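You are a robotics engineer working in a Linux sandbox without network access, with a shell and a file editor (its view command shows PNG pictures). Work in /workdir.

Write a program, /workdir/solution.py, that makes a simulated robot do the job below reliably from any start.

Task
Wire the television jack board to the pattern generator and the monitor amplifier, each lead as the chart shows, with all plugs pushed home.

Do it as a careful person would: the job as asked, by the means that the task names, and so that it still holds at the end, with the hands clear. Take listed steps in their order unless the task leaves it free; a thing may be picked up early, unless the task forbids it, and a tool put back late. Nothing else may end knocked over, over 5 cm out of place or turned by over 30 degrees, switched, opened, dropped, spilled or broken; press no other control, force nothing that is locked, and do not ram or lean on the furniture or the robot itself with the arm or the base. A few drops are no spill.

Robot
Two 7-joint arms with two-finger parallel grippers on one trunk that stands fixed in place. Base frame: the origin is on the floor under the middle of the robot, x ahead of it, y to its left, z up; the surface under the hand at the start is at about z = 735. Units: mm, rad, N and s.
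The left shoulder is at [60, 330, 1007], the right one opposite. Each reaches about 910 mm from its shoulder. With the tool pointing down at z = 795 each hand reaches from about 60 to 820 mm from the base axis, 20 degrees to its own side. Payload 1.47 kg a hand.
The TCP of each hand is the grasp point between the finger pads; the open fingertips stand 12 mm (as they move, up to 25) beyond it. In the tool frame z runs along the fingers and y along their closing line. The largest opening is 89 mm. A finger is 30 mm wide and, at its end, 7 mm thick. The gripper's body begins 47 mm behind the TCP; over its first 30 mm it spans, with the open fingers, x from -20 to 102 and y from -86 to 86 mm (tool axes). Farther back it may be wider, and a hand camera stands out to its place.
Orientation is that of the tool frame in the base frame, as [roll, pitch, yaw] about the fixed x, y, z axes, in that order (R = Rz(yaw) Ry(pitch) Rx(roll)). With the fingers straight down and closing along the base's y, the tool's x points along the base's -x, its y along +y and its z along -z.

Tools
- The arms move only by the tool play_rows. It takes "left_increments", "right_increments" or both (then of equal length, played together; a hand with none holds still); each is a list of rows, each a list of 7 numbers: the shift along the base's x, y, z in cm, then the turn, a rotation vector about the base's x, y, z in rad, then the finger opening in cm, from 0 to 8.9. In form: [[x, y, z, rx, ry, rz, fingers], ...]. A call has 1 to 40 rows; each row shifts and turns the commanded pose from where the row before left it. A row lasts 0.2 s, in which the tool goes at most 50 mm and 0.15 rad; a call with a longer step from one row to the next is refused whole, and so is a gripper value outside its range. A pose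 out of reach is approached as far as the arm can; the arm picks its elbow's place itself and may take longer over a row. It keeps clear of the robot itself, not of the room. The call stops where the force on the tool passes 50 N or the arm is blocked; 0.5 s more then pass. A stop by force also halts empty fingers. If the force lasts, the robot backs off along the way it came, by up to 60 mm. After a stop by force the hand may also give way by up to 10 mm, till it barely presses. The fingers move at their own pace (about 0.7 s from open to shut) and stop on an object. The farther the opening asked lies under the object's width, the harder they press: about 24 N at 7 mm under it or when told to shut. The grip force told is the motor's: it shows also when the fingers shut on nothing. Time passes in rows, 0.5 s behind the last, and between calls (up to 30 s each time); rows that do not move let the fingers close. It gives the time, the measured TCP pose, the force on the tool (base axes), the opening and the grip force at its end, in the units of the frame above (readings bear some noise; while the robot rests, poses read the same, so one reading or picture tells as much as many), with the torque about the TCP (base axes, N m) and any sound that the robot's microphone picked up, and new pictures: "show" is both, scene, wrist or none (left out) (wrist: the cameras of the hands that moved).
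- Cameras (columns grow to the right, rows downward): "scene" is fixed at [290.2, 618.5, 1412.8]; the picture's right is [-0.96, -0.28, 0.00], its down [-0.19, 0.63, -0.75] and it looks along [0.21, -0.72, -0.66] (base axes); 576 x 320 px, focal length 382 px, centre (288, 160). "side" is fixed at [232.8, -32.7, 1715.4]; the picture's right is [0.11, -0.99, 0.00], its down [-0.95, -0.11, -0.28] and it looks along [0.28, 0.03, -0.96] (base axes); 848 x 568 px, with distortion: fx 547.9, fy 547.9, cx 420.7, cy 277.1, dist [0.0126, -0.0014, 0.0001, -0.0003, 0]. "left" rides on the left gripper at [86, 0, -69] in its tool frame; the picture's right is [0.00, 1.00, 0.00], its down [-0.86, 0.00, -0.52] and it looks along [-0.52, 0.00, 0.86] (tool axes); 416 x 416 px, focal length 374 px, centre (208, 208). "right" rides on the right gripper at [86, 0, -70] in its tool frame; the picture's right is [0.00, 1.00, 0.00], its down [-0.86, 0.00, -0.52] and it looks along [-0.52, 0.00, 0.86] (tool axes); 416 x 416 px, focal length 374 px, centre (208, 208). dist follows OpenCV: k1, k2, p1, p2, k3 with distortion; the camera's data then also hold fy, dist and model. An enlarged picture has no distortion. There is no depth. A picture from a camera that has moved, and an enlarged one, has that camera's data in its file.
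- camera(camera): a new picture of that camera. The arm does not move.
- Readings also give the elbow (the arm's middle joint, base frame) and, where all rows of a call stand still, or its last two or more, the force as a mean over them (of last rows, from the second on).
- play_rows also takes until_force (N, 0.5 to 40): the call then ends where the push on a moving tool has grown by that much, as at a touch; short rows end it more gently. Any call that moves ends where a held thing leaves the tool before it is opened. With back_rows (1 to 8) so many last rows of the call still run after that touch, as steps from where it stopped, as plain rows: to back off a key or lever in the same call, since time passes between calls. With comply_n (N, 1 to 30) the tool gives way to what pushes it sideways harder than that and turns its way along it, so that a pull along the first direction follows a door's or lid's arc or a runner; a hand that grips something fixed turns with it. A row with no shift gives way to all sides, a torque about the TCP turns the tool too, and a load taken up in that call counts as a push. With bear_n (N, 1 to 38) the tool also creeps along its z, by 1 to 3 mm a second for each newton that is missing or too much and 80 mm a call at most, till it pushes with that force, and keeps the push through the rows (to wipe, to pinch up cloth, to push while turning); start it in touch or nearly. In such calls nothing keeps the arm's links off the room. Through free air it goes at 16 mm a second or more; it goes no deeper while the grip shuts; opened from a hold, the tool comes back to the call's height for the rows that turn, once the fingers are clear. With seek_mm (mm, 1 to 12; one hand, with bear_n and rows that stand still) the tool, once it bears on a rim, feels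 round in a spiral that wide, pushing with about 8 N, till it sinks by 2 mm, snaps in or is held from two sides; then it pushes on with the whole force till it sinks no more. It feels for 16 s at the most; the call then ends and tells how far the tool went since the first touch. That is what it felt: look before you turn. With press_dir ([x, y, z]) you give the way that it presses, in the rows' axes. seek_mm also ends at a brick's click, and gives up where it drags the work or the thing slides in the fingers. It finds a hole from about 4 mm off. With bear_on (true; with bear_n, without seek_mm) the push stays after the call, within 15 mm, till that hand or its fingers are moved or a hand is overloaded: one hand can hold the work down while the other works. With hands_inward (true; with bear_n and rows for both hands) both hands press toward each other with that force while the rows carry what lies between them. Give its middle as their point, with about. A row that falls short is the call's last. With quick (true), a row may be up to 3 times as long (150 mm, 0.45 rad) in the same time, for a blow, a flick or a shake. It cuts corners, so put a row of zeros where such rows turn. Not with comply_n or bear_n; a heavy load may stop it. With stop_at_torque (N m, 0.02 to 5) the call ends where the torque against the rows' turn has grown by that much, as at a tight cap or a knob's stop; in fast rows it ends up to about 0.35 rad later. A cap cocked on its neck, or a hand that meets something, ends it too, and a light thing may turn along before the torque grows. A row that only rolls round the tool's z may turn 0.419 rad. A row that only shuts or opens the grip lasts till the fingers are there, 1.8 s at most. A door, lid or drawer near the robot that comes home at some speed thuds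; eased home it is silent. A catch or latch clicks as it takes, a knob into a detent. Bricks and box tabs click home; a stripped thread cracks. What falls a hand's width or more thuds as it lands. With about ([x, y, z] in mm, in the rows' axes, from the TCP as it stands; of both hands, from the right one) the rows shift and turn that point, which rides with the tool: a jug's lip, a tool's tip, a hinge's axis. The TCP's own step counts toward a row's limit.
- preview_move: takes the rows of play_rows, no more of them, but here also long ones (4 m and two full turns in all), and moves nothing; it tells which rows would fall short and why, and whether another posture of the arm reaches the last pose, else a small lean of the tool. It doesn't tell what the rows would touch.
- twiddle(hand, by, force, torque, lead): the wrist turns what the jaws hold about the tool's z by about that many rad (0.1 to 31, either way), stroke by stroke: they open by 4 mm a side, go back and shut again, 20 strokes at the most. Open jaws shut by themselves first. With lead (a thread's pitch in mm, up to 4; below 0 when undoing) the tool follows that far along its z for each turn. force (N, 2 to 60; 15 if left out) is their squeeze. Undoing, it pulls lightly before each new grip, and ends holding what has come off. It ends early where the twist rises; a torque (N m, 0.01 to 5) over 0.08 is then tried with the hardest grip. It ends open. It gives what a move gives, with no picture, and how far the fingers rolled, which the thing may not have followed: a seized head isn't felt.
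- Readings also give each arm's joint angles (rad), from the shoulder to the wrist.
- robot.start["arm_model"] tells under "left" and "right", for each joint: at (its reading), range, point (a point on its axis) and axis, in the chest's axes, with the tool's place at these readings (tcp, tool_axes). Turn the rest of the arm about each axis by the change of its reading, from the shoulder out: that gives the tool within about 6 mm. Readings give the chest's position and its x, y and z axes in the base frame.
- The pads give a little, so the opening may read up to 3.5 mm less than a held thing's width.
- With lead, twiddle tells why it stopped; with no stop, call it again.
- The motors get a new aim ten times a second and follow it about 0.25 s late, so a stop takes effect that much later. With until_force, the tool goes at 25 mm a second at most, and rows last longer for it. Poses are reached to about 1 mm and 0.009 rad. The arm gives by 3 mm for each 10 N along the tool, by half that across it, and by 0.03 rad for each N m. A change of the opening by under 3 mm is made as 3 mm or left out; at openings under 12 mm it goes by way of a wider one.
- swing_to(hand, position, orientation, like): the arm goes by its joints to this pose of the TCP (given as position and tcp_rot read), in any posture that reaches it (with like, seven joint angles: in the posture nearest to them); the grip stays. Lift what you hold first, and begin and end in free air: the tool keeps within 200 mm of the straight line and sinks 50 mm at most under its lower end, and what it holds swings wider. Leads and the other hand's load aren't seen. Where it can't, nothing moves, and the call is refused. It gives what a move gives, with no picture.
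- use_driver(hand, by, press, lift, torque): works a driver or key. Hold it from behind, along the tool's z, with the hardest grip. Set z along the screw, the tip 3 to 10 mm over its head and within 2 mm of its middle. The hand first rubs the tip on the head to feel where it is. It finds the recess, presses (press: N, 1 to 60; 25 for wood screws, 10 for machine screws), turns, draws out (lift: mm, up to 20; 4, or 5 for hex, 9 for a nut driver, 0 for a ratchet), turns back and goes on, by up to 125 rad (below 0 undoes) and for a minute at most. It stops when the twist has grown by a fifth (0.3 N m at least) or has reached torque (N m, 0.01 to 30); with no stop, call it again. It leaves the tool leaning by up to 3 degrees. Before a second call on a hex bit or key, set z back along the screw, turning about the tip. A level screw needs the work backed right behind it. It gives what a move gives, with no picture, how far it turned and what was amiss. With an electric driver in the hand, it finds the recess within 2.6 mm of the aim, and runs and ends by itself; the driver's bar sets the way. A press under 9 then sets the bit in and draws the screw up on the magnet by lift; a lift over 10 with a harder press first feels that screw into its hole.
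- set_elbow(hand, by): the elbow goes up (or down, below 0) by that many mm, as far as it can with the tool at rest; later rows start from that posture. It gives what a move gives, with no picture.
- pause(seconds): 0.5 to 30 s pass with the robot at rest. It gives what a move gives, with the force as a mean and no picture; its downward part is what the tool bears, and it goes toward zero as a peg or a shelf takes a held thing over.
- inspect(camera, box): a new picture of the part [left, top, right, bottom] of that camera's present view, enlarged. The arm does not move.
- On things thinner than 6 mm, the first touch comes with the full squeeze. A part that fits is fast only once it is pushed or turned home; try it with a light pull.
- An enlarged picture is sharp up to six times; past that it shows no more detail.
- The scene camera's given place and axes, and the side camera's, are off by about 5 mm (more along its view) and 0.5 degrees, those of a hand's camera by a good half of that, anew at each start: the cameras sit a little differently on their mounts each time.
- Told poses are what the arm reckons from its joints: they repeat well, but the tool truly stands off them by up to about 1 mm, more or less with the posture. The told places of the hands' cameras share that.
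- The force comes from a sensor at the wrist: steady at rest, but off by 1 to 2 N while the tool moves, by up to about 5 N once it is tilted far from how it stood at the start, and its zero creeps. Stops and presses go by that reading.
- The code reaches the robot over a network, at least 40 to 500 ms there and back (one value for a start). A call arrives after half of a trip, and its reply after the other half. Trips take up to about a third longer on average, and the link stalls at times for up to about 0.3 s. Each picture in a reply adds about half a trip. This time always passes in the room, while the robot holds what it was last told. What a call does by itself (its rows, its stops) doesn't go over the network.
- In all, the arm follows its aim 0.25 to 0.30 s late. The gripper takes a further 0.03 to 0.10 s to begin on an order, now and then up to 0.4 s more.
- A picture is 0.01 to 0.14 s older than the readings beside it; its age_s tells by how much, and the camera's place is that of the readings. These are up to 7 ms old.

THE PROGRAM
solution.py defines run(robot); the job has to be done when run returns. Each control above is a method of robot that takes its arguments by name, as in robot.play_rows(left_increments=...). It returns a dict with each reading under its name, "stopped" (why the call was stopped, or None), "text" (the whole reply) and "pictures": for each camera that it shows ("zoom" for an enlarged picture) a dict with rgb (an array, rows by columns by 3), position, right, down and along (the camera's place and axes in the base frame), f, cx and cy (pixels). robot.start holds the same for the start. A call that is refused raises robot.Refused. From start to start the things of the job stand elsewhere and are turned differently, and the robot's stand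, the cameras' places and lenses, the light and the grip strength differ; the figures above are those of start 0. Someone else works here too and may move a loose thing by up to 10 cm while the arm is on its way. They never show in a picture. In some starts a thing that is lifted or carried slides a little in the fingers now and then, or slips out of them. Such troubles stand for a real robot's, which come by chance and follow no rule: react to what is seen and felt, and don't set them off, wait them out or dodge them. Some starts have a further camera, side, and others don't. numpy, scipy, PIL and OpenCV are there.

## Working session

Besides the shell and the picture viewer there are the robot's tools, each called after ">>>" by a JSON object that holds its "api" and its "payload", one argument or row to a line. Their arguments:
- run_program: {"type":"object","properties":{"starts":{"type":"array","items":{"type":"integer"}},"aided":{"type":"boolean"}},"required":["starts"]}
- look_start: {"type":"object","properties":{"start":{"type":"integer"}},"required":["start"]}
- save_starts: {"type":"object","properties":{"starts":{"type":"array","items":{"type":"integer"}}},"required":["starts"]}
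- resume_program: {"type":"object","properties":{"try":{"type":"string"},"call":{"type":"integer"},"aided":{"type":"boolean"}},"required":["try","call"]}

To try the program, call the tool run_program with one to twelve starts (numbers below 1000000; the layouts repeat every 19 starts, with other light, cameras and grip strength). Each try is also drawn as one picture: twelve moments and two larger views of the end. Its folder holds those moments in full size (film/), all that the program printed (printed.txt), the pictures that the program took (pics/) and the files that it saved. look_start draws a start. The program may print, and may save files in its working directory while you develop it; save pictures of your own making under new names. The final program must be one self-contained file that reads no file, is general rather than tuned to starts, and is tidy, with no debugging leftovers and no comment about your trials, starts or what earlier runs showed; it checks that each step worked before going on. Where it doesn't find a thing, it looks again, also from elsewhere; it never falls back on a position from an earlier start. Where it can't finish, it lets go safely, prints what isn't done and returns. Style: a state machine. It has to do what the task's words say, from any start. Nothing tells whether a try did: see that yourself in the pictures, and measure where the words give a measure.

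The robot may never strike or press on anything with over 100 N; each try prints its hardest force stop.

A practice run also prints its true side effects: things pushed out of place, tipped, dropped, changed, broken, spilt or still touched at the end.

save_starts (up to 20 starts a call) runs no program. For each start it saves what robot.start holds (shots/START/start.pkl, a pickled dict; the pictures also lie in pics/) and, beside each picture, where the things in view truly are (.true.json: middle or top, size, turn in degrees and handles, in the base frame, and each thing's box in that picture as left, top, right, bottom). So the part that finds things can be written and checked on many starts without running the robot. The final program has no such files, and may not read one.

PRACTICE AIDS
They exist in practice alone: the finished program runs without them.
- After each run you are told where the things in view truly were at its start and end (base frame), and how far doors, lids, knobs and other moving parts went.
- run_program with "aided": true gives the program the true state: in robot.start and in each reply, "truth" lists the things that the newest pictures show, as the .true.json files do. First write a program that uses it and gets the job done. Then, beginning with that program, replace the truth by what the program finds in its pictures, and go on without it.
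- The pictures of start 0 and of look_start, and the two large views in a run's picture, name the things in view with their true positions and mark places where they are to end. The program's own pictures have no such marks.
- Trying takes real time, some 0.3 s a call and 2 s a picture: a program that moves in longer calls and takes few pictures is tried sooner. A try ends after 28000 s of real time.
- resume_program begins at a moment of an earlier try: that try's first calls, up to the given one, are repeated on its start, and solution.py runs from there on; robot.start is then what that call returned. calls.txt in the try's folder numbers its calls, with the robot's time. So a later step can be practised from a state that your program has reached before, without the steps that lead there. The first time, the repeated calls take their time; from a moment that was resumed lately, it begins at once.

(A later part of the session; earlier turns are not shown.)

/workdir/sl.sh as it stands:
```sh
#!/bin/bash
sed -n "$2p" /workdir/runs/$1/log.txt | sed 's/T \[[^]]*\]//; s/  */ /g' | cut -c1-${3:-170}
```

>>> {"api": "run_program", "payload": {
  "starts": [2,4,5,6,7,8],
  "aided": true
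}}

```text
start 2: the program ran to its end; ended at 988 s after 603 calls; force stops 0; side effects: none; picture: runs/012_start2/film.png
truly, at the start (base frame, mm): yellow patch lead middle [498.0, 192.0, 748.0]; yellow patch plug middle [623.0, 214.0, 752.0], turned -90.0 degrees; yellow patch plug middle [623.0, 170.0, 752.0], turned -90.0 degrees; white patch lead middle [498.0, -132.0, 748.0]; white patch plug middle [622.0, -110.0, 752.0], turned -90.0 degrees; white patch plug middle [622.0, -154.0, 752.0], turned -90.0 degrees; red patch lead middle [498.0, 300.0, 748.0]; red patch plug middle [623.0, 322.0, 752.0], turned -90.0 degrees; red patch plug middle [623.0, 278.0, 752.0], turned -90.0 degrees; green patch lead middle [498.0, -24.0, 748.0]; green patch plug middle [622.0, -2.0, 752.0], turned -90.0 degrees; green patch plug middle [622.0, -46.0, 752.0], turned -90.0 degrees; grey patch lead middle [498.0, 84.0, 748.0]; grey patch plug middle [623.0, 106.0, 752.0], turned -90.0 degrees; grey patch plug middle [623.0, 62.0, 752.0], turned -90.0 degrees; blue patch lead middle [498.0, -240.0, 748.0]
truly, at the end (base frame, mm): yellow patch lead middle [555.0, 185.0, 766.0]; yellow patch plug middle [673.0, 255.0, 788.0], turned -90.0 degrees; yellow patch plug middle [673.0, 108.0, 788.0], turned -90.0 degrees; white patch lead middle [564.0, 147.0, 768.0]; white patch plug middle [673.0, 80.0, 788.0], turned -90.0 degrees; white patch plug middle [673.0, 223.0, 788.0], turned -90.0 degrees; red patch lead middle [564.0, 122.0, 769.0]; red patch plug middle [673.0, 52.0, 788.0], turned -90.0 degrees; red patch plug middle [673.0, 191.0, 788.0], turned -90.0 degrees; green patch lead middle [561.0, -92.0, 767.0]; green patch plug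 middle [673.0, 8.0, 788.0], turned -90.0 degrees; green patch plug middle [673.0, -195.0, 788.0], turned -90.0 degrees; grey patch lead middle [560.0, -73.0, 768.0]; grey patch plug middle [673.0, -131.0, 788.0], turned -90.0 degrees; grey patch plug middle [673.0, -20.0, 788.0], turned -90.0 degrees; blue patch lead middle [560.0, -107.0, 769.0]
All six leads are plugged in.

start 4: the program ran to its end; ended at 740 s after 598 calls; force stops 0; side effects: none; picture: runs/012_start4/film.png
truly, at the start (base frame, mm): yellow patch lead middle [398.0, 142.0, 748.0]; yellow patch plug middle [523.0, 164.0, 752.0], turned -90.0 degrees; yellow patch plug middle [523.0, 120.0, 752.0], turned -90.0 degrees; white patch lead middle [398.0, -182.0, 748.0]; white patch plug middle [522.0, -160.0, 752.0], turned -90.0 degrees; white patch plug middle [522.0, -204.0, 752.0], turned -90.0 degrees; red patch lead middle [398.0, 250.0, 748.0]; red patch plug middle [523.0, 272.0, 752.0], turned -90.0 degrees; red patch plug middle [523.0, 228.0, 752.0], turned -90.0 degrees; green patch lead middle [398.0, -74.0, 748.0]; green patch plug middle [522.0, -52.0, 752.0], turned -90.0 degrees; green patch plug middle [522.0, -96.0, 752.0], turned -90.0 degrees; grey patch lead middle [398.0, 34.0, 748.0]; grey patch plug middle [523.0, 56.0, 752.0], turned -90.0 degrees; grey patch plug middle [522.0, 12.0, 752.0], turned -90.0 degrees; blue patch lead middle [398.0, -290.0, 748.0]
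truly, at the end (base frame, mm): yellow patch lead middle [458.0, 137.0, 761.0]; yellow patch plug middle [573.0, 205.0, 788.0], turned -90.0 degrees; yellow patch plug middle [573.0, 58.0, 788.0], turned -90.0 degrees; white patch lead middle [465.0, 97.0, 767.0]; white patch plug middle [573.0, 30.0, 788.0], turned -90.0 degrees; white patch plug middle [573.0, 173.0, 788.0], turned -90.0 degrees; red patch lead middle [463.0, 73.0, 769.0]; red patch plug middle [573.0, 2.0, 788.0], turned -90.0 degrees; red patch plug middle [573.0, 141.0, 788.0], turned -90.0 degrees; green patch lead middle [461.0, -142.0, 767.0]; green patch plug middle [573.0, -42.0, 788.0], turned -90.0 degrees; green patch plug middle [573.0, -245.0, 788.0], turned -90.0 degrees; grey patch lead middle [460.0, -123.0, 769.0]; grey patch plug middle [573.0, -181.0, 788.0], turned -90.0 degrees; grey patch plug middle [573.0, -70.0, 788.0], turned -90.0 degrees; blue patch lead middle [460.0, -158.0, 768.0]
All six leads are plugged in.

start 5: the program ran to its end; ended at 916 s after 616 calls; force stops 0; side effects: none; picture: runs/012_start5/film.png
truly, at the start (base frame, mm): yellow patch lead middle [348.0, 242.0, 748.0]; yellow patch plug middle [472.0, 264.0, 752.0], turned -90.0 degrees; yellow patch plug middle [472.0, 220.0, 752.0], turned -90.0 degrees; white patch lead middle [348.0, -82.0, 748.0]; white patch plug middle [472.0, -60.0, 752.0], turned -90.0 degrees; white patch plug middle [472.0, -104.0, 752.0], turned -90.0 degrees; red patch lead middle [348.0, 350.0, 748.0]; red patch plug middle [472.0, 372.0, 752.0], turned -90.0 degrees; red patch plug middle [472.0, 328.0, 752.0], turned -90.0 degrees; green patch lead middle [348.0, 26.0, 748.0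]; green patch plug middle [472.0, 48.0, 752.0], turned -90.0 degrees; green patch plug middle [472.0, 4.0, 752.0], turned -90.0 degrees; grey patch lead middle [348.0, 134.0, 748.0]; grey patch plug middle [472.0, 156.0, 752.0], turned -90.0 degrees; grey patch plug middle [472.0, 112.0, 752.0], turned -90.0 degrees; blue patch lead middle [348.0, -190.0, 748.0]
truly, at the end (base frame, mm): yellow patch lead middle [405.0, 235.0, 766.0]; yellow patch plug middle [523.0, 305.0, 788.0], turned -90.0 degrees; yellow patch plug middle [523.0, 158.0, 788.0], turned -90.0 degrees; white patch lead middle [415.0, 198.0, 768.0]; white patch plug middle [523.0, 130.0, 788.0], turned -90.0 degrees; white patch plug middle [523.0, 273.0, 788.0], turned -90.0 degrees; red patch lead middle [413.0, 172.0, 770.0]; red patch plug middle [523.0, 102.0, 788.0], turned -90.0 degrees; red patch plug middle [523.0, 241.0, 788.0], turned -90.0 degrees; green patch lead middle [411.0, -42.0, 767.0]; green patch plug middle [523.0, 58.0, 788.0], turned -90.0 degrees; green patch plug middle [523.0, -145.0, 788.0], turned -90.0 degrees; grey patch lead middle [410.0, -23.0, 768.0]; grey patch plug middle [523.0, -81.0, 788.0], turned -90.0 degrees; grey patch plug middle [523.0, 30.0, 788.0], turned -90.0 degrees; blue patch lead middle [410.0, -57.0, 769.0]
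All six leads are plugged in.

start 6: the program ran to its end; ended at 884 s after 606 calls; force stops 0; side effects: none; picture: runs/012_start6/film.png
truly, at the start (base frame, mm): yellow patch lead middle [398.0, 92.0, 748.0]; yellow patch plug middle [523.0, 114.0, 752.0], turned -90.0 degrees; yellow patch plug middle [523.0, 70.0, 752.0], turned -90.0 degrees; white patch lead middle [398.0, -232.0, 748.0]; white patch plug middle [522.0, -210.0, 752.0], turned -90.0 degrees; white patch plug middle [522.0, -254.0, 752.0], turned -90.0 degrees; red patch lead middle [398.0, 200.0, 748.0]; red patch plug middle [523.0, 222.0, 752.0], turned -90.0 degrees; red patch plug middle [523.0, 178.0, 752.0], turned -90.0 degrees; green patch lead middle [398.0, -124.0, 748.0]; green patch plug middle [522.0, -102.0, 752.0], turned -90.0 degrees; green patch plug middle [522.0, -146.0, 752.0], turned -90.0 degrees; grey patch lead middle [398.0, -16.0, 748.0]; grey patch plug middle [522.0, 6.0, 752.0], turned -90.0 degrees; grey patch plug middle [522.0, -38.0, 752.0], turned -90.0 degrees; blue patch lead middle [398.0, -340.0, 748.0]
truly, at the end (base frame, mm): yellow patch lead middle [455.0, 84.0, 766.0]; yellow patch plug middle [573.0, 155.0, 788.0], turned -90.0 degrees; yellow patch plug middle [573.0, 8.0, 788.0], turned -90.0 degrees; white patch lead middle [465.0, 48.0, 767.0]; white patch plug middle [573.0, -20.0, 788.0], turned -90.0 degrees; white patch plug middle [573.0, 123.0, 788.0], turned -90.0 degrees; red patch lead middle [464.0, 22.0, 770.0]; red patch plug middle [573.0, -48.0, 788.0], turned -90.0 degrees; red patch plug middle [573.0, 91.0, 788.0], turned -90.0 degrees; green patch lead middle [461.0, -192.0, 767.0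]; green patch plug middle [573.0, -92.0, 788.0], turned -90.0 degrees; green patch plug middle [573.0, -295.0, 788.0], turned -90.0 degrees; grey patch lead middle [460.0, -173.0, 769.0]; grey patch plug middle [573.0, -231.0, 788.0], turned -90.0 degrees; grey patch plug middle [573.0, -120.0, 788.0], turned -90.0 degrees; blue patch lead middle [461.0, -208.0, 768.0]
All six leads are plugged in.

start 7: the program ran to its end; ended at 827 s after 592 calls; force stops 0; side effects: none; picture: runs/012_start7/film.png
truly, at the start (base frame, mm): yellow patch lead middle [398.0, 92.0, 748.0]; yellow patch plug middle [523.0, 114.0, 752.0], turned -90.0 degrees; yellow patch plug middle [523.0, 70.0, 752.0], turned -90.0 degrees; white patch lead middle [398.0, -232.0, 748.0]; white patch plug middle [522.0, -210.0, 752.0], turned -90.0 degrees; white patch plug middle [522.0, -254.0, 752.0], turned -90.0 degrees; red patch lead middle [398.0, 200.0, 748.0]; red patch plug middle [523.0, 222.0, 752.0], turned -90.0 degrees; red patch plug middle [523.0, 178.0, 752.0], turned -90.0 degrees; green patch lead middle [398.0, -124.0, 748.0]; green patch plug middle [522.0, -102.0, 752.0], turned -90.0 degrees; green patch plug middle [522.0, -146.0, 752.0], turned -90.0 degrees; grey patch lead middle [398.0, -16.0, 748.0]; grey patch plug middle [522.0, 6.0, 752.0], turned -90.0 degrees; grey patch plug middle [522.0, -38.0, 752.0], turned -90.0 degrees; blue patch lead middle [398.0, -340.0, 748.0]
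truly, at the end (base frame, mm): yellow patch lead middle [455.0, 86.0, 765.0]; yellow patch plug middle [573.0, 155.0, 788.0], turned -90.0 degrees; yellow patch plug middle [573.0, 8.0, 788.0], turned -90.0 degrees; white patch lead middle [464.0, 47.0, 768.0]; white patch plug middle [573.0, -20.0, 788.0], turned -90.0 degrees; white patch plug middle [573.0, 123.0, 788.0], turned -90.0 degrees; red patch lead middle [463.0, 23.0, 769.0]; red patch plug middle [573.0, -48.0, 788.0], turned -90.0 degrees; red patch plug middle [573.0, 91.0, 788.0], turned -90.0 degrees; green patch lead middle [461.0, -192.0, 767.0]; green patch plug middle [573.0, -92.0, 788.0], turned -90.0 degrees; green patch plug middle [573.0, -295.0, 788.0], turned -90.0 degrees; grey patch lead middle [460.0, -173.0, 769.0]; grey patch plug middle [573.0, -231.0, 788.0], turned -90.0 degrees; grey patch plug middle [573.0, -120.0, 788.0], turned -90.0 degrees; blue patch lead middle [460.0, -208.0, 768.0]
All six leads are plugged in.

start 8: the program ran to its end; ended at 817 s after 621 calls; force stops 0; side effects: none; picture: runs/012_start8/film.png
truly, at the start (base frame, mm): yellow patch lead middle [398.0, 192.0, 748.0]; yellow patch plug middle [523.0, 214.0, 752.0], turned -90.0 degrees; yellow patch plug middle [523.0, 170.0, 752.0], turned -90.0 degrees; white patch lead middle [398.0, -132.0, 748.0]; white patch plug middle [522.0, -110.0, 752.0], turned -90.0 degrees; white patch plug middle [522.0, -154.0, 752.0], turned -90.0 degrees; red patch lead middle [398.0, 300.0, 748.0]; red patch plug middle [523.0, 322.0, 752.0], turned -90.0 degrees; red patch plug middle [523.0, 278.0, 752.0], turned -90.0 degrees; green patch lead middle [398.0, -24.0,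 748.0]; green patch plug middle [522.0, -2.0, 752.0], turned -90.0 degrees; green patch plug middle [522.0, -46.0, 752.0], turned -90.0 degrees; grey patch lead middle [398.0, 84.0, 748.0]; grey patch plug middle [523.0, 106.0, 752.0], turned -90.0 degrees; grey patch plug middle [523.0, 62.0, 752.0], turned -90.0 degrees; blue patch lead middle [398.0, -240.0, 748.0]
truly, at the end (base frame, mm): yellow patch lead middle [456.0, 185.0, 766.0]; yellow patch plug middle [573.0, 255.0, 788.0], turned -90.0 degrees; yellow patch plug middle [575.0, 109.0, 788.0], turned -91.0 degrees; white patch lead middle [465.0, 147.0, 767.0]; white patch plug middle [575.0, 81.0, 788.0], turned -91.0 degrees; white patch plug middle [573.0, 223.0, 788.0], turned -90.0 degrees; red patch lead middle [464.0, 122.0, 769.0]; red patch plug middle [574.0, 53.0, 788.0], turned -91.0 degrees; red patch plug middle [573.0, 191.0, 788.0], turned -90.0 degrees; green patch lead middle [461.0, -91.0, 767.0]; green patch plug middle [574.0, 9.0, 788.0], turned -91.0 degrees; green patch plug middle [573.0, -195.0, 788.0], turned -90.0 degrees; grey patch lead middle [460.0, -72.0, 768.0]; grey patch plug middle [573.0, -131.0, 788.0], turned -90.0 degrees; grey patch plug middle [574.0, -19.0, 788.0], turned -91.0 degrees; blue patch lead middle [460.0, -107.0, 769.0]
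All six leads are plugged in.
```

```bash
cd /workdir && python3 rep.py 012
```

```text
012_start2 grip 27.8 Fmax 23 picks 15 lay 3 draw 0 snap 12 pop 0 press 0 judge 7.3..7.5 q0.76 q lying 0.69 held 0.71 ahead 0.88 calib 0.92
012_start4 grip 22.9 Fmax 22 picks 14 lay 2 draw 0 snap 12 pop 0 press 0 judge 7.3..7.6 q0.74 q lying 0.57 held 0.53 ahead 0.95 calib 0.76
012_start5 grip 27.9 Fmax 24 picks 14 lay 2 draw 0 snap 12 pop 0 press 0 judge 7.3..7.6 q0.77 q lying 0.72 held 0.72 ahead 0.79 calib 0.75
012_start6 grip 25.9 Fmax 23 picks 13 lay 1 draw 0 snap 12 pop 0 press 0 judge 7.2..7.5 q0.80 q lying 0.61 held 0.67 ahead 0.85 calib 0.96
012_start7 grip 22.9 Fmax 23 picks 13 lay 1 draw 0 snap 12 pop 0 press 0 judge 7.3..7.6 q0.83 q lying 0.74 held 0.66 ahead 0.96 calib 0.92
012_start8 grip 27.9 Fmax 24 picks 15 lay 3 draw 0 snap 12 pop 0 press 0 judge 7.4..7.6 q0.77 q lying 0.54 held 0.71 ahead 0.89 calib 0.92
     736 SETBACK the plug slipped out
```

```bash
cd /workdir && grep -n -E "^(ahead|INSERTED|flange)" runs/012_start8/log.txt | head -36 | cut -c1-90 | sed 's/  */ /g' | paste - - - | sed 's/True True (0, 0)//'; ./sl.sh 012_start8 727,742; grep -h "^calib" runs/012_start[45]/log.txt; grep -E "^(swing|spot)" runs/012_start5/log.txt | head -9 | cut -c1-130
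```

```text
145:ahead [0.02 0.03 0.03] 0.95	162:INSERTED ('AV OUT', 'VIDEO')  [ 7.11 -0.21 0.38] [ 0.3 -0.5 -0.4]	169:flange [ 0. -0.05 -0. ] 1.00
205:ahead [0.02 0.11 0.04] 0.89	223:INSERTED ('AV OUT', 'L')  [ 6.96 -0.13 0.28] [-2. -0.2 0. ]	230:flange [ 0.15 -0.01 0.08] 1.00
267:ahead [ 0.04 -0.09 -0.17] 1.00	285:INSERTED ('GENERATOR', 'VIDEO')  [6.86 0.16 0.58] [-1.7 0. 0.8]	292:flange [ 0.06 -0.22 0.04] 0.91
360:ahead [-0.01 0.14 0.47] 0.97	376:INSERTED ('AV IN', 'VIDEO')  [10.08 0.55 -0.85] [-6.1 0.5 0.5]	383:flange [1.31 0.4 0.77] 1.00
420:ahead [0. 0.43 1.61] 1.00	435:INSERTED ('AV IN', 'L')  [ 8.16 0.11 -0.22] [-4. 0.6 -1. ]	442:flange [1.33 0.22 0.79] 1.00
509:ahead [-0.02 -0.14 -0.01] 0.99	527:INSERTED ('GENERATOR', 'L')  [6.87 0.04 0.63] [-0.8 -0.5 0.1]	534:flange [0.18 0.03 0.11] 1.00
570:ahead [-0. -0.19 -0.01] 0.95	586:INSERTED ('MONITOR', 'VIDEO')  [ 8.67 0.09 -0.77] [-1.6 0.5 -2. ]	593:flange [0.18 0.03 0.11] 1.00
629:ahead [ 0.04 -0.02 0.06] 0.98	645:INSERTED ('MONITOR', 'L')  [ 7.08 -0.14 -0.08] [-1.7 -0.2 0. ]	652:flange [0.16 0. 0.09] 1.00
688:ahead [-0.03 -0.14 0.17] 1.00	702:INSERTED ('MONITOR', 'R')  [ 8.86 0.47 -1.08] [-2.6 -1.6 -1.7]	709:flange [ 0.19 -0.17 0.12] 1.00
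778:ahead [0.02 0.66 0.7 ] 0.91	790:INSERTED ('AV OUT', 'R')  [ 8.64 -0.06 -0.99] [-2.4 -0.2 -1.9]	797:flange [0.62 0.4 0.35] 1.00
833:ahead [ 0.05 -0.08 0.05] 0.99	849:INSERTED ('GENERATOR', 'R')  [ 9. -0.13 -0.85] [-3.7 -0.3 -1.2]	856:flange [ 0.32 -0.41 0.18] 1.00
894:ahead [-0.01 0.23 1.34] 0.94	912:INSERTED ('AV IN', 'R')  [ 9.23 0.25 -0.98] [-2.1 1.2 -2.1]	919:flange [1.13 0.45 0.66] 1.00
lying [ 522.69 -262.51 751.76] [-2.59 -0.3 -1.21] 1.98 1.40 0.85
r t=614.7 [ 517.9 -262.5 866.4] [ 2. -0. 0.5] F [ 0.5 0.1 -0.6] w 20.50 0.00 
r t=616.8 [ 517.9 -262. 790.4] [ 2.1 0.1 -0.1] F [ 0.5 -0.3 -0.5] w 20.50 0.00 
r t=620.1 [ 518.1 -261.9 770.8] [2.1 0.1 0. ] F [ 0.8 -0.3 -0.7] w 20.50 0.00 stopped in row 13 (right hand): the force on the tool changed by as much as was asked; the 
touch -0.24
r t=621.0 [ 518.3 -262.1 771.8] [ 2.1 0.1 -0.1] F [ 0.5 -0.2 -0.6] w 20.50 0.10 
r t=622.3 [ 518.3 -262.1 771.8] [ 2.1 0.1 -0.1] F [ 0.5 -0.2 -0.6] w 13.20 27.90 
r t=623.8 [ 518.2 -262.4 838.6] [ 2. 0. -0.] F [ 0.5 0. -0.7] w 12.40 28.30 
== carry
SETBACK the plug slipped out
== recover
== lay_down
r t=625.2 [ 501.3 -225.8 838.6] [ 0. 0. -0.1] F [ 0.6 -0.2 -0.6] w 12.40 27.40 
r t=626.9 [ 501.2 -226.1 790.1] [ 0. 0. -0.1] F [ 0.5 -0.1 -0.6] w 12.40 27.60 
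r t=630.0 [ 501.3 -226.5 771.6] [ 0. 0. -0.1] F [ 0.5 -0.1 0.1] w 12.40 27.30 stopped in row 12 (right hand): the force on the tool changed by as much as was asked; the 
r t=631.3 [ 501.2 -226.5 771.6] [ 0. 0. -0.1] F [ 0.7 0. -0.4] w 20.00 0.00 
calib left [ 0.6   2.65 -2.69 -2.33 -1.93  2.75] 0.76
calib right [ 1.58  0.31  0.17 -3.02  2.95 -1.8 ] 0.93
calib left [-0.68 -2.84 -2.11 -0.   -1.07 -4.38] 0.90
calib right [ 1.81 -1.61 -2.6  -2.95 -1.01  2.45] 0.75
swing left 58.80 [ 423.61   80.84 1017.25] [0.838, -0.129, -0.223, 2.035, -0.033, 1.234, -2.515] None
swing left 64.30 [ 423.41   79.84 1016.65] [0.81, -0.126, -0.194, 2.033, -0.03, 1.234, -2.512] None
swing right 103.80 [ 423.51   79.07 1016.79] [1.021, 0.239, -0.201, 1.604, 0.047, 1.299, -2.328] None
swing left 141.00 [ 424.01   47.14 1016.45] [0.74, -0.059, -0.075, 1.965, -0.007, 1.234, -2.47] None
swing left 196.10 [ 423.41  170.74 1016.65] [0.785, -0.293, -0.333, 2.183, -0.099, 1.236, -2.644] None
swing left 250.10 [ 423.91  113.24 1016.25] [0.815, -0.188, -0.257, 2.094, -0.051, 1.23, -2.56] None
spot [467.94  99.72 752.94]
swing left 310.90 [ 424.11  156.34 1016.55] [0.77, -0.264, -0.29, 2.161, -0.082, 1.236, -2.623] None
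swing left 347.20 [ 424.11  169.34 1016.45] [0.754, -0.281, -0.304, 2.175, -0.087, 1.241, -2.648] None
```

```bash
cd /workdir && ls && wc -l src/* && cat build.sh && cat src/a_head.py src/dev_head.py
```

```text
base.py
build.sh
dev.py
ed.py
mont.py
pics
rep.py
runs
shots
sl.sh
solution.py
src
start0
t_col.py
t_fin.py
t_find.py
t_he.py
t_he2.py
t_log.py
t_plan.py
t_plug.py
t_sock.py
t_spot.py
t_st.py
v
   77 src/a_head.py
  164 src/b_pic.py
  292 src/c_see.py
  134 src/d_arm.py
   12 src/dev_head.py
  142 src/f_bench.py
  410 src/h_job.py
  113 src/vis0.py
   41 src/x1.py
   57 src/x2.py
   19 src/x3.py
 1461 total
#!/bin/bash
# build.sh dev|final [extra files]
cd /workdir
m=$1; shift
if [ "$m" = dev ]; then cat src/a_head.py src/dev_head.py src/[b-h]_*.py "$@" > solution.py
else cat src/a_head.py src/[b-h]_*.py | grep -v '# DEV$' > solution.py; fi
python3 -c "import ast;ast.parse(open('solution.py').read())"
import collections
import itertools

import cv2
import numpy as np
from scipy.spatial.transform import Rotation

UP = np.array([0.0, 0.0, 1.0])
FINGERS_DOWN = np.diag([-1.0, 1.0, -1.0])

# The hand camera's nominal mount in the tool frame; the rows are its right, down and along.
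CAMERA_PLACE = np.array([86.24, 0.0, -69.44])
CAMERA_AXES = np.array([[0.0, 1.0, 0.0], [-0.8559, 0.0, -0.51714], [-0.51714, 0.0, 0.8559]])

# Silhouette edges of one finger: tool x, distance from the pad's face, height against the fingertip.
FINGER_EDGES = np.array([
    [[16.1, 6.89, -20.0], [16.1, 6.89, -5.0]],
    [[15.01, 3.2, -1.0], [15.01, 6.2, -1.0]],
    [[-9.0, 0.0, -0.98], [10.0, 0.0, -0.98]],
    [[-14.53, 0.0, -5.0], [-14.53, 0.0, -13.0]],
    [[7.95, 13.88, -28.0], [7.95, 13.88, -14.0]],
    [[6.0, 11.0, -9.21], [6.0, 13.0, -9.21]]])
# For an opening asked: the gap between the pads, and how far the fingertips stand beyond the TCP.
FINGER_STANCES = {60.0: (59.9, 20.62), 13.0: (13.0, 24.75)}
FINGER_REACH = 24.75

# Phono plugs and sockets. Places on a plug count back from the rim of its metal shell.
PLUG_RADIUS = 6.45
PLUG_LENGTH = 43.6
BODY_MIDDLE = 19.0
GRIP_PLACE = 24.0
BOOT_PLACE = 46.0
SOCKET_LENGTH = 7.9
FLANGE_RADIUS = 8.05
HOME_DEPTH = 7.6
BOARD_PITCH, BOX_PITCH = 28.0, 32.0
SOCKET_HEIGHT = 41.4
ROUGH_SOCKET_Z = 785.0

# Hue of each lead against the mat, as log(red / green) and log(blue / green). White is a bright grey.
HUES = {"yellow": (0.32, -1.58), "red": (1.37, -0.05), "green": (-0.76, -0.49), "grey": (0.15, 0.13),
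        "blue": (-0.34, 0.86), "wood": (0.36, -0.22)}
LEADS = ("yellow", "white", "red", "green", "grey", "blue")
RING_COLOURS = {"VIDEO": "yellow", "L": "white", "R": "red"}
DEVICES = ("GENERATOR", "AV IN", "AV OUT", "MONITOR")
SOCKETS = tuple(itertools.product(DEVICES, RING_COLOURS))

ARM_REACH = 700.0
WIDE_OPEN, PICK_OPENING, RELEASE_OPENING = 89.0, 20.0, 15.5
# Heights of the TCP over the mat: for a wide view, clear of the boxes, and clear of the plugs that are in.
SURVEY_HEIGHT, FREE_HEIGHT, CARRY_HEIGHT = 270.0, 130.0, 92.0


class Setback(Exception):
    """A step did not work out."""


def unit(vector):
    vector = np.asarray(vector, float)
    return vector / (np.linalg.norm(vector, axis=-1, keepdims=True) + 1e-12)


def heading(yaw, pitch=0.0):
    return np.array([np.cos(yaw) * np.cos(pitch), np.sin(yaw) * np.cos(pitch), np.sin(pitch)])


def left_of(yaw):
    return np.array([-np.sin(yaw), np.cos(yaw), 0.0])


def wrap(angle):
    return (angle + np.pi) % (2 * np.pi) - np.pi


def tool_rotation(yaw=0.0, tilt=0.0):
    """Fingers down and closing across the heading; a tilt swings the fingertips forward."""
    return Rotation.from_euler("ZY", [yaw, -tilt]).as_matrix() @ FINGERS_DOWN
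import pickle as _pk, time as _time
np.set_printoptions(precision=2, suppress=True, linewidth=200)
_D = {'f': None, 'n': 0, 'truth': None}
def log(*a):
    if _D['f'] is None: _D['f'] = open('log.txt', 'w')
    _D['f'].write(' '.join('%.2f' % x if isinstance(x, float) else str(x) for x in a) + '\n'); _D['f'].flush()
def keep(arm, data, reply=None):
    d = {k: v for k, v in data.items() if k != 'rgb'}
    d['png'] = cv2.imencode('.png', np.asarray(data['rgb']))[1]
    d['fix'] = arm.mount_error.copy(); d['hand'] = arm.hand; d['opening'] = arm.width
    d['truth'] = _D['truth'] = (reply or {}).get('truth')
    _pk.dump(d, open('p%03d.pkl' % _D['n'], 'wb')); log('   pic', _D['n']); _D['n'] += 1
```

```bash
cd /workdir && cat src/h_job.py
```

```text
# ---------------------------------------------------------------- the state machine

class Job:
    """Each state does one step, checks it and returns the next state. A Setback leads to recover."""

    SEARCH_PLACES = ((430, 160), (490, 250), (380, 130), (540, 140), (360, 290), (300, 170))
    SURVEY_PLACES = ((182, 150), (270, 150), (200, 290), (130, 140))
    MOST_PICKS, MOST_SETBACKS = 45, 25

    def __init__(self, robot):
        self.robot = robot
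        self.arms = [Arm(robot, "left"), Arm(robot, "right")]
        self.bench = self.wiring = self.planner = self.view = None
        self.loose, self.pressed, self.plugged_by = [], [], {}
        self.plug = self.socket = self.spot = self.held = self.mouth = None
        self.calibrated = False
        self.picks = self.setbacks = 0

    def run(self):
        state = self.find_sockets
        while state:
            log('==', state.__name__)  # DEV
            try:
                state = state()
            except (Setback, self.robot.Refused) as trouble:
                log('SETBACK', trouble)  # DEV
                self.setbacks += 1
                if state == self.finish:
                    print("Could not clear the hands:", trouble)
                    return
                state = self.recover if self.setbacks < self.MOST_SETBACKS else self.finish

    # -- moving about

    @property
    def arm(self):
        """The arm that works, or that worked last."""
        return self.arms[0]

    def take_turn(self, arm, place):
        """Parks the other arm, and brings this one into its working posture high over the mat, toward a place."""
        if arm is not self.arm:
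            self.arms.reverse()
        self.park(self.arms[1])
        self.rise(arm, SURVEY_HEIGHT)
        above = self.bench.point(110, self.bench.lane(place), SURVEY_HEIGHT)
        above[1] = arm.side * min(arm.side * above[1], 170.0)
        arm.swing(above, tool_rotation())

    def rise(self, arm, height):
        if self.bench and arm.position[2] < self.bench.origin[2] + height - 5:
            arm.move(self.bench.over(arm.position, height), step=20.0)

    def fly(self, arm, position, rotation):
        """Takes an empty hand to a place over the bench, opening it on the way."""
        self.rise(arm, FREE_HEIGHT - 15)
        arm.opening = WIDE_OPEN
        if np.linalg.norm(arm.position - position) > 3 or not np.allclose(arm.rotation, rotation, atol=0.03):
            arm.move(position, rotation)

    def park(self, arm):
        self.fly(arm, np.array([330.0, 430.0 * arm.side, 1020.0]), tool_rotation())

    def socket_pose(self, socket):
        """A socket's mouth and yaw as the working arm has measured them."""
        row = self.arm.socket_rows[socket[0]]
        return row.mouth(self.bench.slot(socket)), row.yaw

    def others(self):
        return [plug for plug in self.loose if plug is not self.plug]

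    # -- getting to know the bench

    def find_sockets(self):
        rows = []
        for (x, y), arm in itertools.product(self.SEARCH_PLACES, self.arms):
            self.fly(arm, np.array([x, y * arm.side, 1030.0]), tool_rotation(tilt=0.25))
            for guess in guess_socket_rows(arm.look()):
                if all(np.linalg.norm((guess.middle - row.middle)[:2]) > 60 for row in rows):
                    row = confirm_socket_row(guess, arm.zoom(guess.middle, 50))
                    rows += [row] if row else []
            if name_socket_rows(rows):
                self.bench = Bench(name_socket_rows(rows))
                return self.read_chart if self.calibrated else self.calibrate
        return self.finish

    def calibrate(self):
        for arm in self.arms:
            for back, left in ((182, 165), (205, 195), (160, 140)):
                self.fly(arm, self.bench.point(back, left * arm.side, FREE_HEIGHT), tool_rotation())
                if arm.calibrate():
                    break
            else:
                return self.finish
        self.calibrated = True
        return self.find_sockets

    def read_chart(self):
        arm = self.arm  # DEV
        self.take_turn(arm, self.bench.origin)  # DEV
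        self.fly(arm, self.bench.point(130, 30, 330), tool_rotation(tilt=0.85)); arm.look()  # DEV
        self.wiring = dict(zip(SOCKETS, LEADS[:3] * 2 + LEADS[3:] * 2))
        return self.measure_sockets

    def measure_sockets(self):
        """Each arm measures the rows in its reach from the posture in which it will plug them."""
        rows = {}
        for arm in list(self.arms):
            self.take_turn(arm, self.bench.origin)
            arm.socket_rows = {}
            for device, row in sorted(self.bench.rows.items(), key=lambda item: -arm.stretch(item[1].middle)):
                place = row.middle - 38 * heading(row.yaw) + 25 * UP
                if arm.stretch(place) > ARM_REACH:
                    continue
                self.fly(arm, self.bench.over(place, FREE_HEIGHT), tool_rotation(row.yaw))
                arm.move(place, step=20.0)
                row, _ = row.fitted([arm.zoom(row.middle, 48)], 5.0, np.arange(-9, 10, 3), (-0.04, 0.0, 0.04))
                row, quality = row.fitted([arm.zoom(row.mouth(slot) + 4 * heading(row.yaw), 13)
                                           for slot in (0, -1, 1)], 1.0)
                log('measured', arm.hand, device, row.middle, row.yaw * 57.3, quality, row.middle - self.bench.rows[device].middle)  # DEV
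                if quality < 0.7:
                    self.setbacks += 5
                    return self.find_sockets if self.setbacks < self.MOST_SETBACKS else self.finish
                arm.socket_rows[device] = rows[device] = row
        self.bench = Bench({**self.bench.rows, **rows})
        self.planner = Planner(self.wiring, {socket: self.bench.lane(self.bench.mouth(socket)) for socket in SOCKETS})
        return self.survey

    # -- choosing the next plug

    def survey(self):
        """Looks over the mat, from more places while a plug is missing."""
        bench = self.bench
        wanted = [self.wiring[socket] for socket in SOCKETS if socket not in bench.filled]
        if not wanted:
            return self.check_plugs
        if self.picks >= self.MOST_PICKS:
            return self.finish
        pictures = []
        for back, left in self.SURVEY_PLACES:
            for arm in self.arms:
                self.fly(arm, bench.point(back, left * arm.side, SURVEY_HEIGHT), tool_rotation(bench.yaw))
                pictures.append(arm.look())
            self.view = TopView(pictures, bench.point(150, 0, 0), np.array([210, 470]), bench.origin[2] + PLUG_RADIUS)
            self.loose = [plug for colour in LEADS if colour in wanted for plug in
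                          self.view.plugs(colour, lambda point: bench.room_ahead(point) > 3)[:wanted.count(colour)]]
            log('loose', ' | '.join('%s %d %d %d %.2f' % (p.colour, *p.middle[:2], p.yaw * 57.3, p.score) for p in self.loose))  # DEV
            if len(self.loose) == len(wanted):
                break
        return self.choose if self.loose else self.finish

    def choose(self):
        """Takes the next plug to its socket, unless one has first to be laid elsewhere or drawn into the open."""
        bench = self.bench
        self.picks += 1
        lanes = {plug: bench.lane(plug.middle) for plug in self.loose}
        self.plug, self.socket, lane = self.planner.best_plan(lanes, bench.filled).moves[0]
        place, target = self.plug.at(GRIP_PLACE), bench.point(GRIP_PLACE - HOME_DEPTH, lane, 0)
        pluggers = [arm for arm in self.arms
                    if self.socket and self.socket[0] in arm.socket_rows and arm.stretch(target) < ARM_REACH]
        pickers = [arm for arm in self.arms if arm.stretch(place) < ARM_REACH and arm.can_turn(self.plug.yaw)]
        log('CHOSE', self.plug.colour, self.plug.middle, self.socket, target, [a.hand for a in pickers], [a.hand for a in pluggers])  # DEV
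        if not pickers or not bench.hand_fits(place, self.plug.yaw, self.others()):
            return self.draw_out
        arm = min(pickers, key=lambda arm: (arm not in pluggers, max(arm.stretch(place), arm.stretch(target))))
        self.spot = None
        if arm not in pluggers:
            goal = bench.point(66, (lane + 2 * lanes[self.plug]) / 3 if self.socket else lane, 0)
            self.spot = bench.free_spot(self.view, self.plug, self.others(), [arm] + pluggers, goal)
            log('spot', self.spot)  # DEV
        self.take_turn(arm, place)
        return self.pick

    def note_move(self, place):
        """Tells the planner across which leads the held plug has been carried."""
        plan = self.planner.start({plug: self.bench.lane(plug.middle) for plug in self.loose}, self.bench.filled)
        self.planner.on_top = self.planner.move(plan, self.plug, None, self.bench.lane(place)).on_top
        self.held = None

    # -- handling a plug

    def go_down(self, place, yaw):
        """Goes down from over a place till the hand touches; gives the fingertips' height over the mat."""
        arm, bench, rotation = self.arm, self.bench, tool_rotation(yaw)
        if arm.opening > PICK_OPENING:
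            arm.opening = PICK_OPENING
            arm.move(bench.over(place, FREE_HEIGHT - 10), rotation, step=15.0)
        arm.move(bench.over(place, FINGER_REACH + 19), rotation, step=12.0)
        arm.settle(bench.over(place, FINGER_REACH + 19), rotation, 1.0)
        arm.shift(-25 * UP, step=2.0, until_force=4.0)
        row = min(arm.socket_rows.values(), key=lambda row: np.linalg.norm(row.middle - place))
        return arm.position[2] - FINGER_REACH - (row.middle[2] - SOCKET_HEIGHT)

    def pick(self):
        arm, bench, plug = self.arm, self.bench, self.plug
        inward = unit(bench.over(arm.shoulder, 0) - bench.over(plug.middle, 0))
        pictures = []
        for side in (1, -1):
            place = plug.middle + 10 * inward + 30 * side * np.cross(UP, inward)
            self.fly(arm, bench.over(place, FREE_HEIGHT), tool_rotation(plug.yaw))
            pictures.append(arm.zoom(plug.middle, 36))
        plug, quality = fit_lying_plug(plug, pictures)
        log('turn', arm.reply.get(arm.hand + " joints allow a turn about the tool's z of"), arm.reply[arm.hand + '_joint angles'])  # DEV
        log('lying', plug.middle, plug.middle - self.plug.middle, plug.yaw * 57.3, plug.pitch * 57.3, quality)  # DEV
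        if quality < 0.45:
            raise Setback("the plug is not where it was seen")
        height = self.go_down(plug.at(GRIP_PLACE), plug.yaw)
        log('touch', height)  # DEV
        if height > 4.2:
            return self.draw_out
        if height < 1.5:
            arm.shift(1.0 * UP)
        arm.grip(0.0)
        if not arm.holds_plug():
            self.let_go(arm)
            if height > 1.5:
                return self.draw_out
            raise Setback("the fingers did not close on the plug")
        self.held = arm.rotation.T @ (plug.at(0.0) - arm.position) * [1, 0, 1]
        retreat = 36 - bench.room_ahead(plug.at(0.0))
        if retreat > 0:
            arm.shift(8 * UP - (retreat + 6) * bench.ahead, step=10.0)
        self.rise(arm, CARRY_HEIGHT)
        return self.carry if self.spot is None else self.lay_down

    def check_hold(self):
        """Looks at the plug in the fingers, and keeps up with small shifts of it."""
        if not self.arm.holds_plug():
            raise Setback("the plug slipped out")
        front, pitch, quality = fit_held_plug(self.held, self.arm.zoom([-3, 0, 17], 24, in_tool=True))
        if quality < 0.4 or abs(pitch) > 0.07 or np.linalg.norm(front - self.held) > 2.2:
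            raise Setback("the plug slid in the fingers")
        self.held = front

    def carry(self):
        """Brings the plug to just before its socket, and lines it up with what the camera sees there."""
        arm, bench = self.arm, self.bench
        mouth, yaw = self.socket_pose(self.socket)
        before, rotation = -9.0 * heading(yaw), tool_rotation(yaw)
        self.check_hold()
        arm.move(bench.over(mouth + before - rotation @ self.held, CARRY_HEIGHT), rotation, step=18.0)
        self.check_hold()
        arm.move(mouth + before - rotation @ self.held, rotation, step=5.0, until_force=8.0)
        self.check_hold()
        self.mouth, quality = fit_socket(mouth, yaw, arm.zoom(mouth, 13))
        log('ahead', self.mouth - mouth, quality)  # DEV
        if quality < 0.5:
            raise Setback("the socket is not in plain view")
        return self.insert

    def push(self, axis, depth):
        """Pushes along the axis, giving way to side forces, till the plug snaps in or goes no farther."""
        arm = self.arm
        rest = arm.force
        arm.shift((HOME_DEPTH + 1 - depth()) * axis, step=1.5, until_force=5.0)
        aim = arm.position.copy()
        for _ in range(14):
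            force = arm.force - rest
            thrust, entered = -force @ axis, depth() > 2.0
            log('     depth %.1f' % depth(), force)  # DEV
            if "snap" in arm.heard or thrust > (27.0 if entered else 11.0) or depth() > HOME_DEPTH + 4.0:
                break
            step = (2.5 if entered else 1.2) * axis + np.clip(0.2 * (force + thrust * axis), -1.0, 1.0)
            aim += step
            arm.shift(step)
        snapped = "snap" in arm.heard
        arm.shift(arm.position - aim)
        return snapped, entered

    def insert(self):
        arm = self.arm
        yaw = arm.socket_rows[self.socket[0]].yaw
        axis, rotation = heading(yaw), tool_rotation(yaw)

        def depth():
            return (arm.position + arm.rotation @ self.held - self.mouth) @ axis

        for left, up in ((0, 0), (0, 1.3), (0, -1.3), (1.2, 0), (-1.2, 0)):
            arm.settle(self.mouth - 7 * axis + left * left_of(yaw) + up * UP - rotation @ self.held, rotation)
            snapped, entered = self.push(axis, depth)
            log('INSERTED', self.socket, snapped, entered, (left, up), arm.position + arm.rotation @ self.held - self.mouth, arm.force)  # DEV
            if snapped or entered:
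                self.note_move(self.mouth)
                self.bench.filled.add(self.socket)
                self.plugged_by[self.socket] = arm
                self.let_go(arm)
                return self.withdraw if snapped else self.press_home
            arm.shift((-7 - depth()) * axis, step=3.0)
        raise Setback("the plug did not enter its socket")

    def let_go(self, arm):
        """Opens no wider than it takes, for the plugs beside are close."""
        for opening in (RELEASE_OPENING, RELEASE_OPENING + 1.5, PICK_OPENING):
            arm.grip(opening)
            if arm.width > 2 * PLUG_RADIUS + 1.5:
                return

    def press_home(self):
        """Takes a plug that is in its socket by the boot, and pushes on its shoulder."""
        arm = self.arm
        mouth, yaw = self.socket_pose(self.socket)
        axis, rotation = heading(yaw), tool_rotation(yaw)
        start = mouth + (HOME_DEPTH - 2.0 - BOOT_PLACE) * axis + (FINGER_REACH - 7.0) * UP
        arm.opening = RELEASE_OPENING
        if arm.position[2] > start[2] + 10:
            arm.move(self.bench.over(start, CARRY_HEIGHT), rotation, step=10.0)
        arm.move(start, rotation, step=5.0, until_force=8.0)
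        arm.settle(start, rotation)
        arm.grip(0.0)
        result = \
        self.push(axis, lambda: (arm.position - start) @ axis + 3.0)
        log('PRESSED', self.socket, result)  # DEV
        self.pressed.append(self.socket)
        self.let_go(arm)
        return self.withdraw

    def withdraw(self):
        self.arm.move(self.arm.position + 20 * UP, step=5.0)
        return self.inspect_plug(self.socket) or self.survey

    def inspect_plug(self, socket):
        """Looks at a filled socket; gives the state that puts it right, or None where the plug is home."""
        arm = self.arm
        mouth, yaw = self.socket_pose(socket)
        self.fly(arm, self.bench.over(mouth - 25 * heading(yaw), FREE_HEIGHT - 15), tool_rotation(yaw))
        depth, quality = fit_seated_plug(mouth, yaw, arm.zoom(mouth - 12 * heading(yaw), 30))
        log('JUDGE', socket, depth, quality)  # DEV
        if quality < 0.5:
            self.bench.filled.discard(socket)
            return self.survey
        if depth < HOME_DEPTH - 0.8 and self.pressed.count(socket) < 2:
            self.socket = socket
            return self.press_home
        return None

    def lay_down(self):
        arm, bench = self.arm, self.bench
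        place = self.spot - (GRIP_PLACE - BODY_MIDDLE) * bench.ahead
        self.rise(arm, CARRY_HEIGHT)
        arm.move(bench.over(place, CARRY_HEIGHT), tool_rotation(bench.yaw), step=18.0)
        self.go_down(place, bench.yaw)
        arm.grip(PICK_OPENING)
        self.note_move(self.spot)
        return self.survey

    def draw_out(self):
        """Draws a plug that the fingers cannot get at into the open by its cord."""
        bench, plug = self.bench, self.plug
        holds = []
        for count, (place, cord_yaw) in enumerate(self.view.follow_cord(plug, 160)):
            under = laid_out(patch(range(-18, 19, 3), range(1, 20, 2)), place, cord_yaw)
            clutter = (self.view.share("lead", under) - self.view.share(plug.colour, under)).mean()
            cost = abs(count - 5) + 200 * clutter + 2 * sum(bench.overhang(place, socket) for socket in bench.filled)
            holds += [(cost + abs(wrap(yaw)) + arm.stretch(place) / 100, arm, place, yaw)
                      for arm, yaw in itertools.product(self.arms, (cord_yaw, cord_yaw + np.pi))
                      if arm.stretch(place) < ARM_REACH and arm.can_turn(yaw) and bench.hand_fits(place, yaw, self.loose)]
        if not holds:
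            raise Setback("there is no place to take the cord")
        _, arm, place, yaw = min(holds, key=lambda hold: hold[0])
        log('DRAW', arm.hand, place, yaw, len(holds))  # DEV
        self.take_turn(arm, place)
        self.fly(arm, bench.over(place, FREE_HEIGHT), tool_rotation(yaw))
        self.go_down(place, yaw)
        arm.grip(0.0)
        if not 1.0 < arm.width < 6.0:
            raise Setback("the fingers did not close on the cord")
        arm.shift(10 * UP)
        way = unit(0.6 * unit(place - plug.middle) - bench.ahead)
        arm.shift(np.clip(260 - bench.room_ahead(place), 20, 65) * way, step=5.0, until_force=5.0)
        arm.grip(PICK_OPENING)
        return self.survey

    def recover(self):
        """Lays down what is still in the fingers, and starts afresh from a look over the mat."""
        arm = self.arm
        if self.view is None:
            return self.find_sockets
        if self.held is not None and arm.width > 2.5:
            self.spot = self.bench.free_spot(self.view, self.plug, self.others(), [arm], arm.position)
            return self.lay_down
        self.held = None
        if arm.opening < RELEASE_OPENING:
            arm.grip(RELEASE_OPENING)
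        return self.survey

    # -- ending

    def check_plugs(self):
        """Looks at every plug once more, for a later cord may have tugged at it."""
        for arm in list(self.arms):
            self.take_turn(arm, self.bench.origin)
            for socket in SOCKETS:
                remedy = self.inspect_plug(socket) if self.plugged_by[socket] is arm else None
                if remedy:
                    return remedy
        return self.finish

    def finish(self):
        missing = [" ".join(socket) for socket in SOCKETS if not self.bench or socket not in self.bench.filled]
        print("Not plugged in: " + ", ".join(missing) if missing else "All six leads are plugged in.")
        for arm in self.arms:  # DEV
            if self.bench: self.fly(arm, self.bench.point(182, 150 * arm.side, 270), tool_rotation()); arm.look()  # DEV
        for arm in self.arms:
            self.park(arm)


def run(robot):
    Job(robot).run()
```

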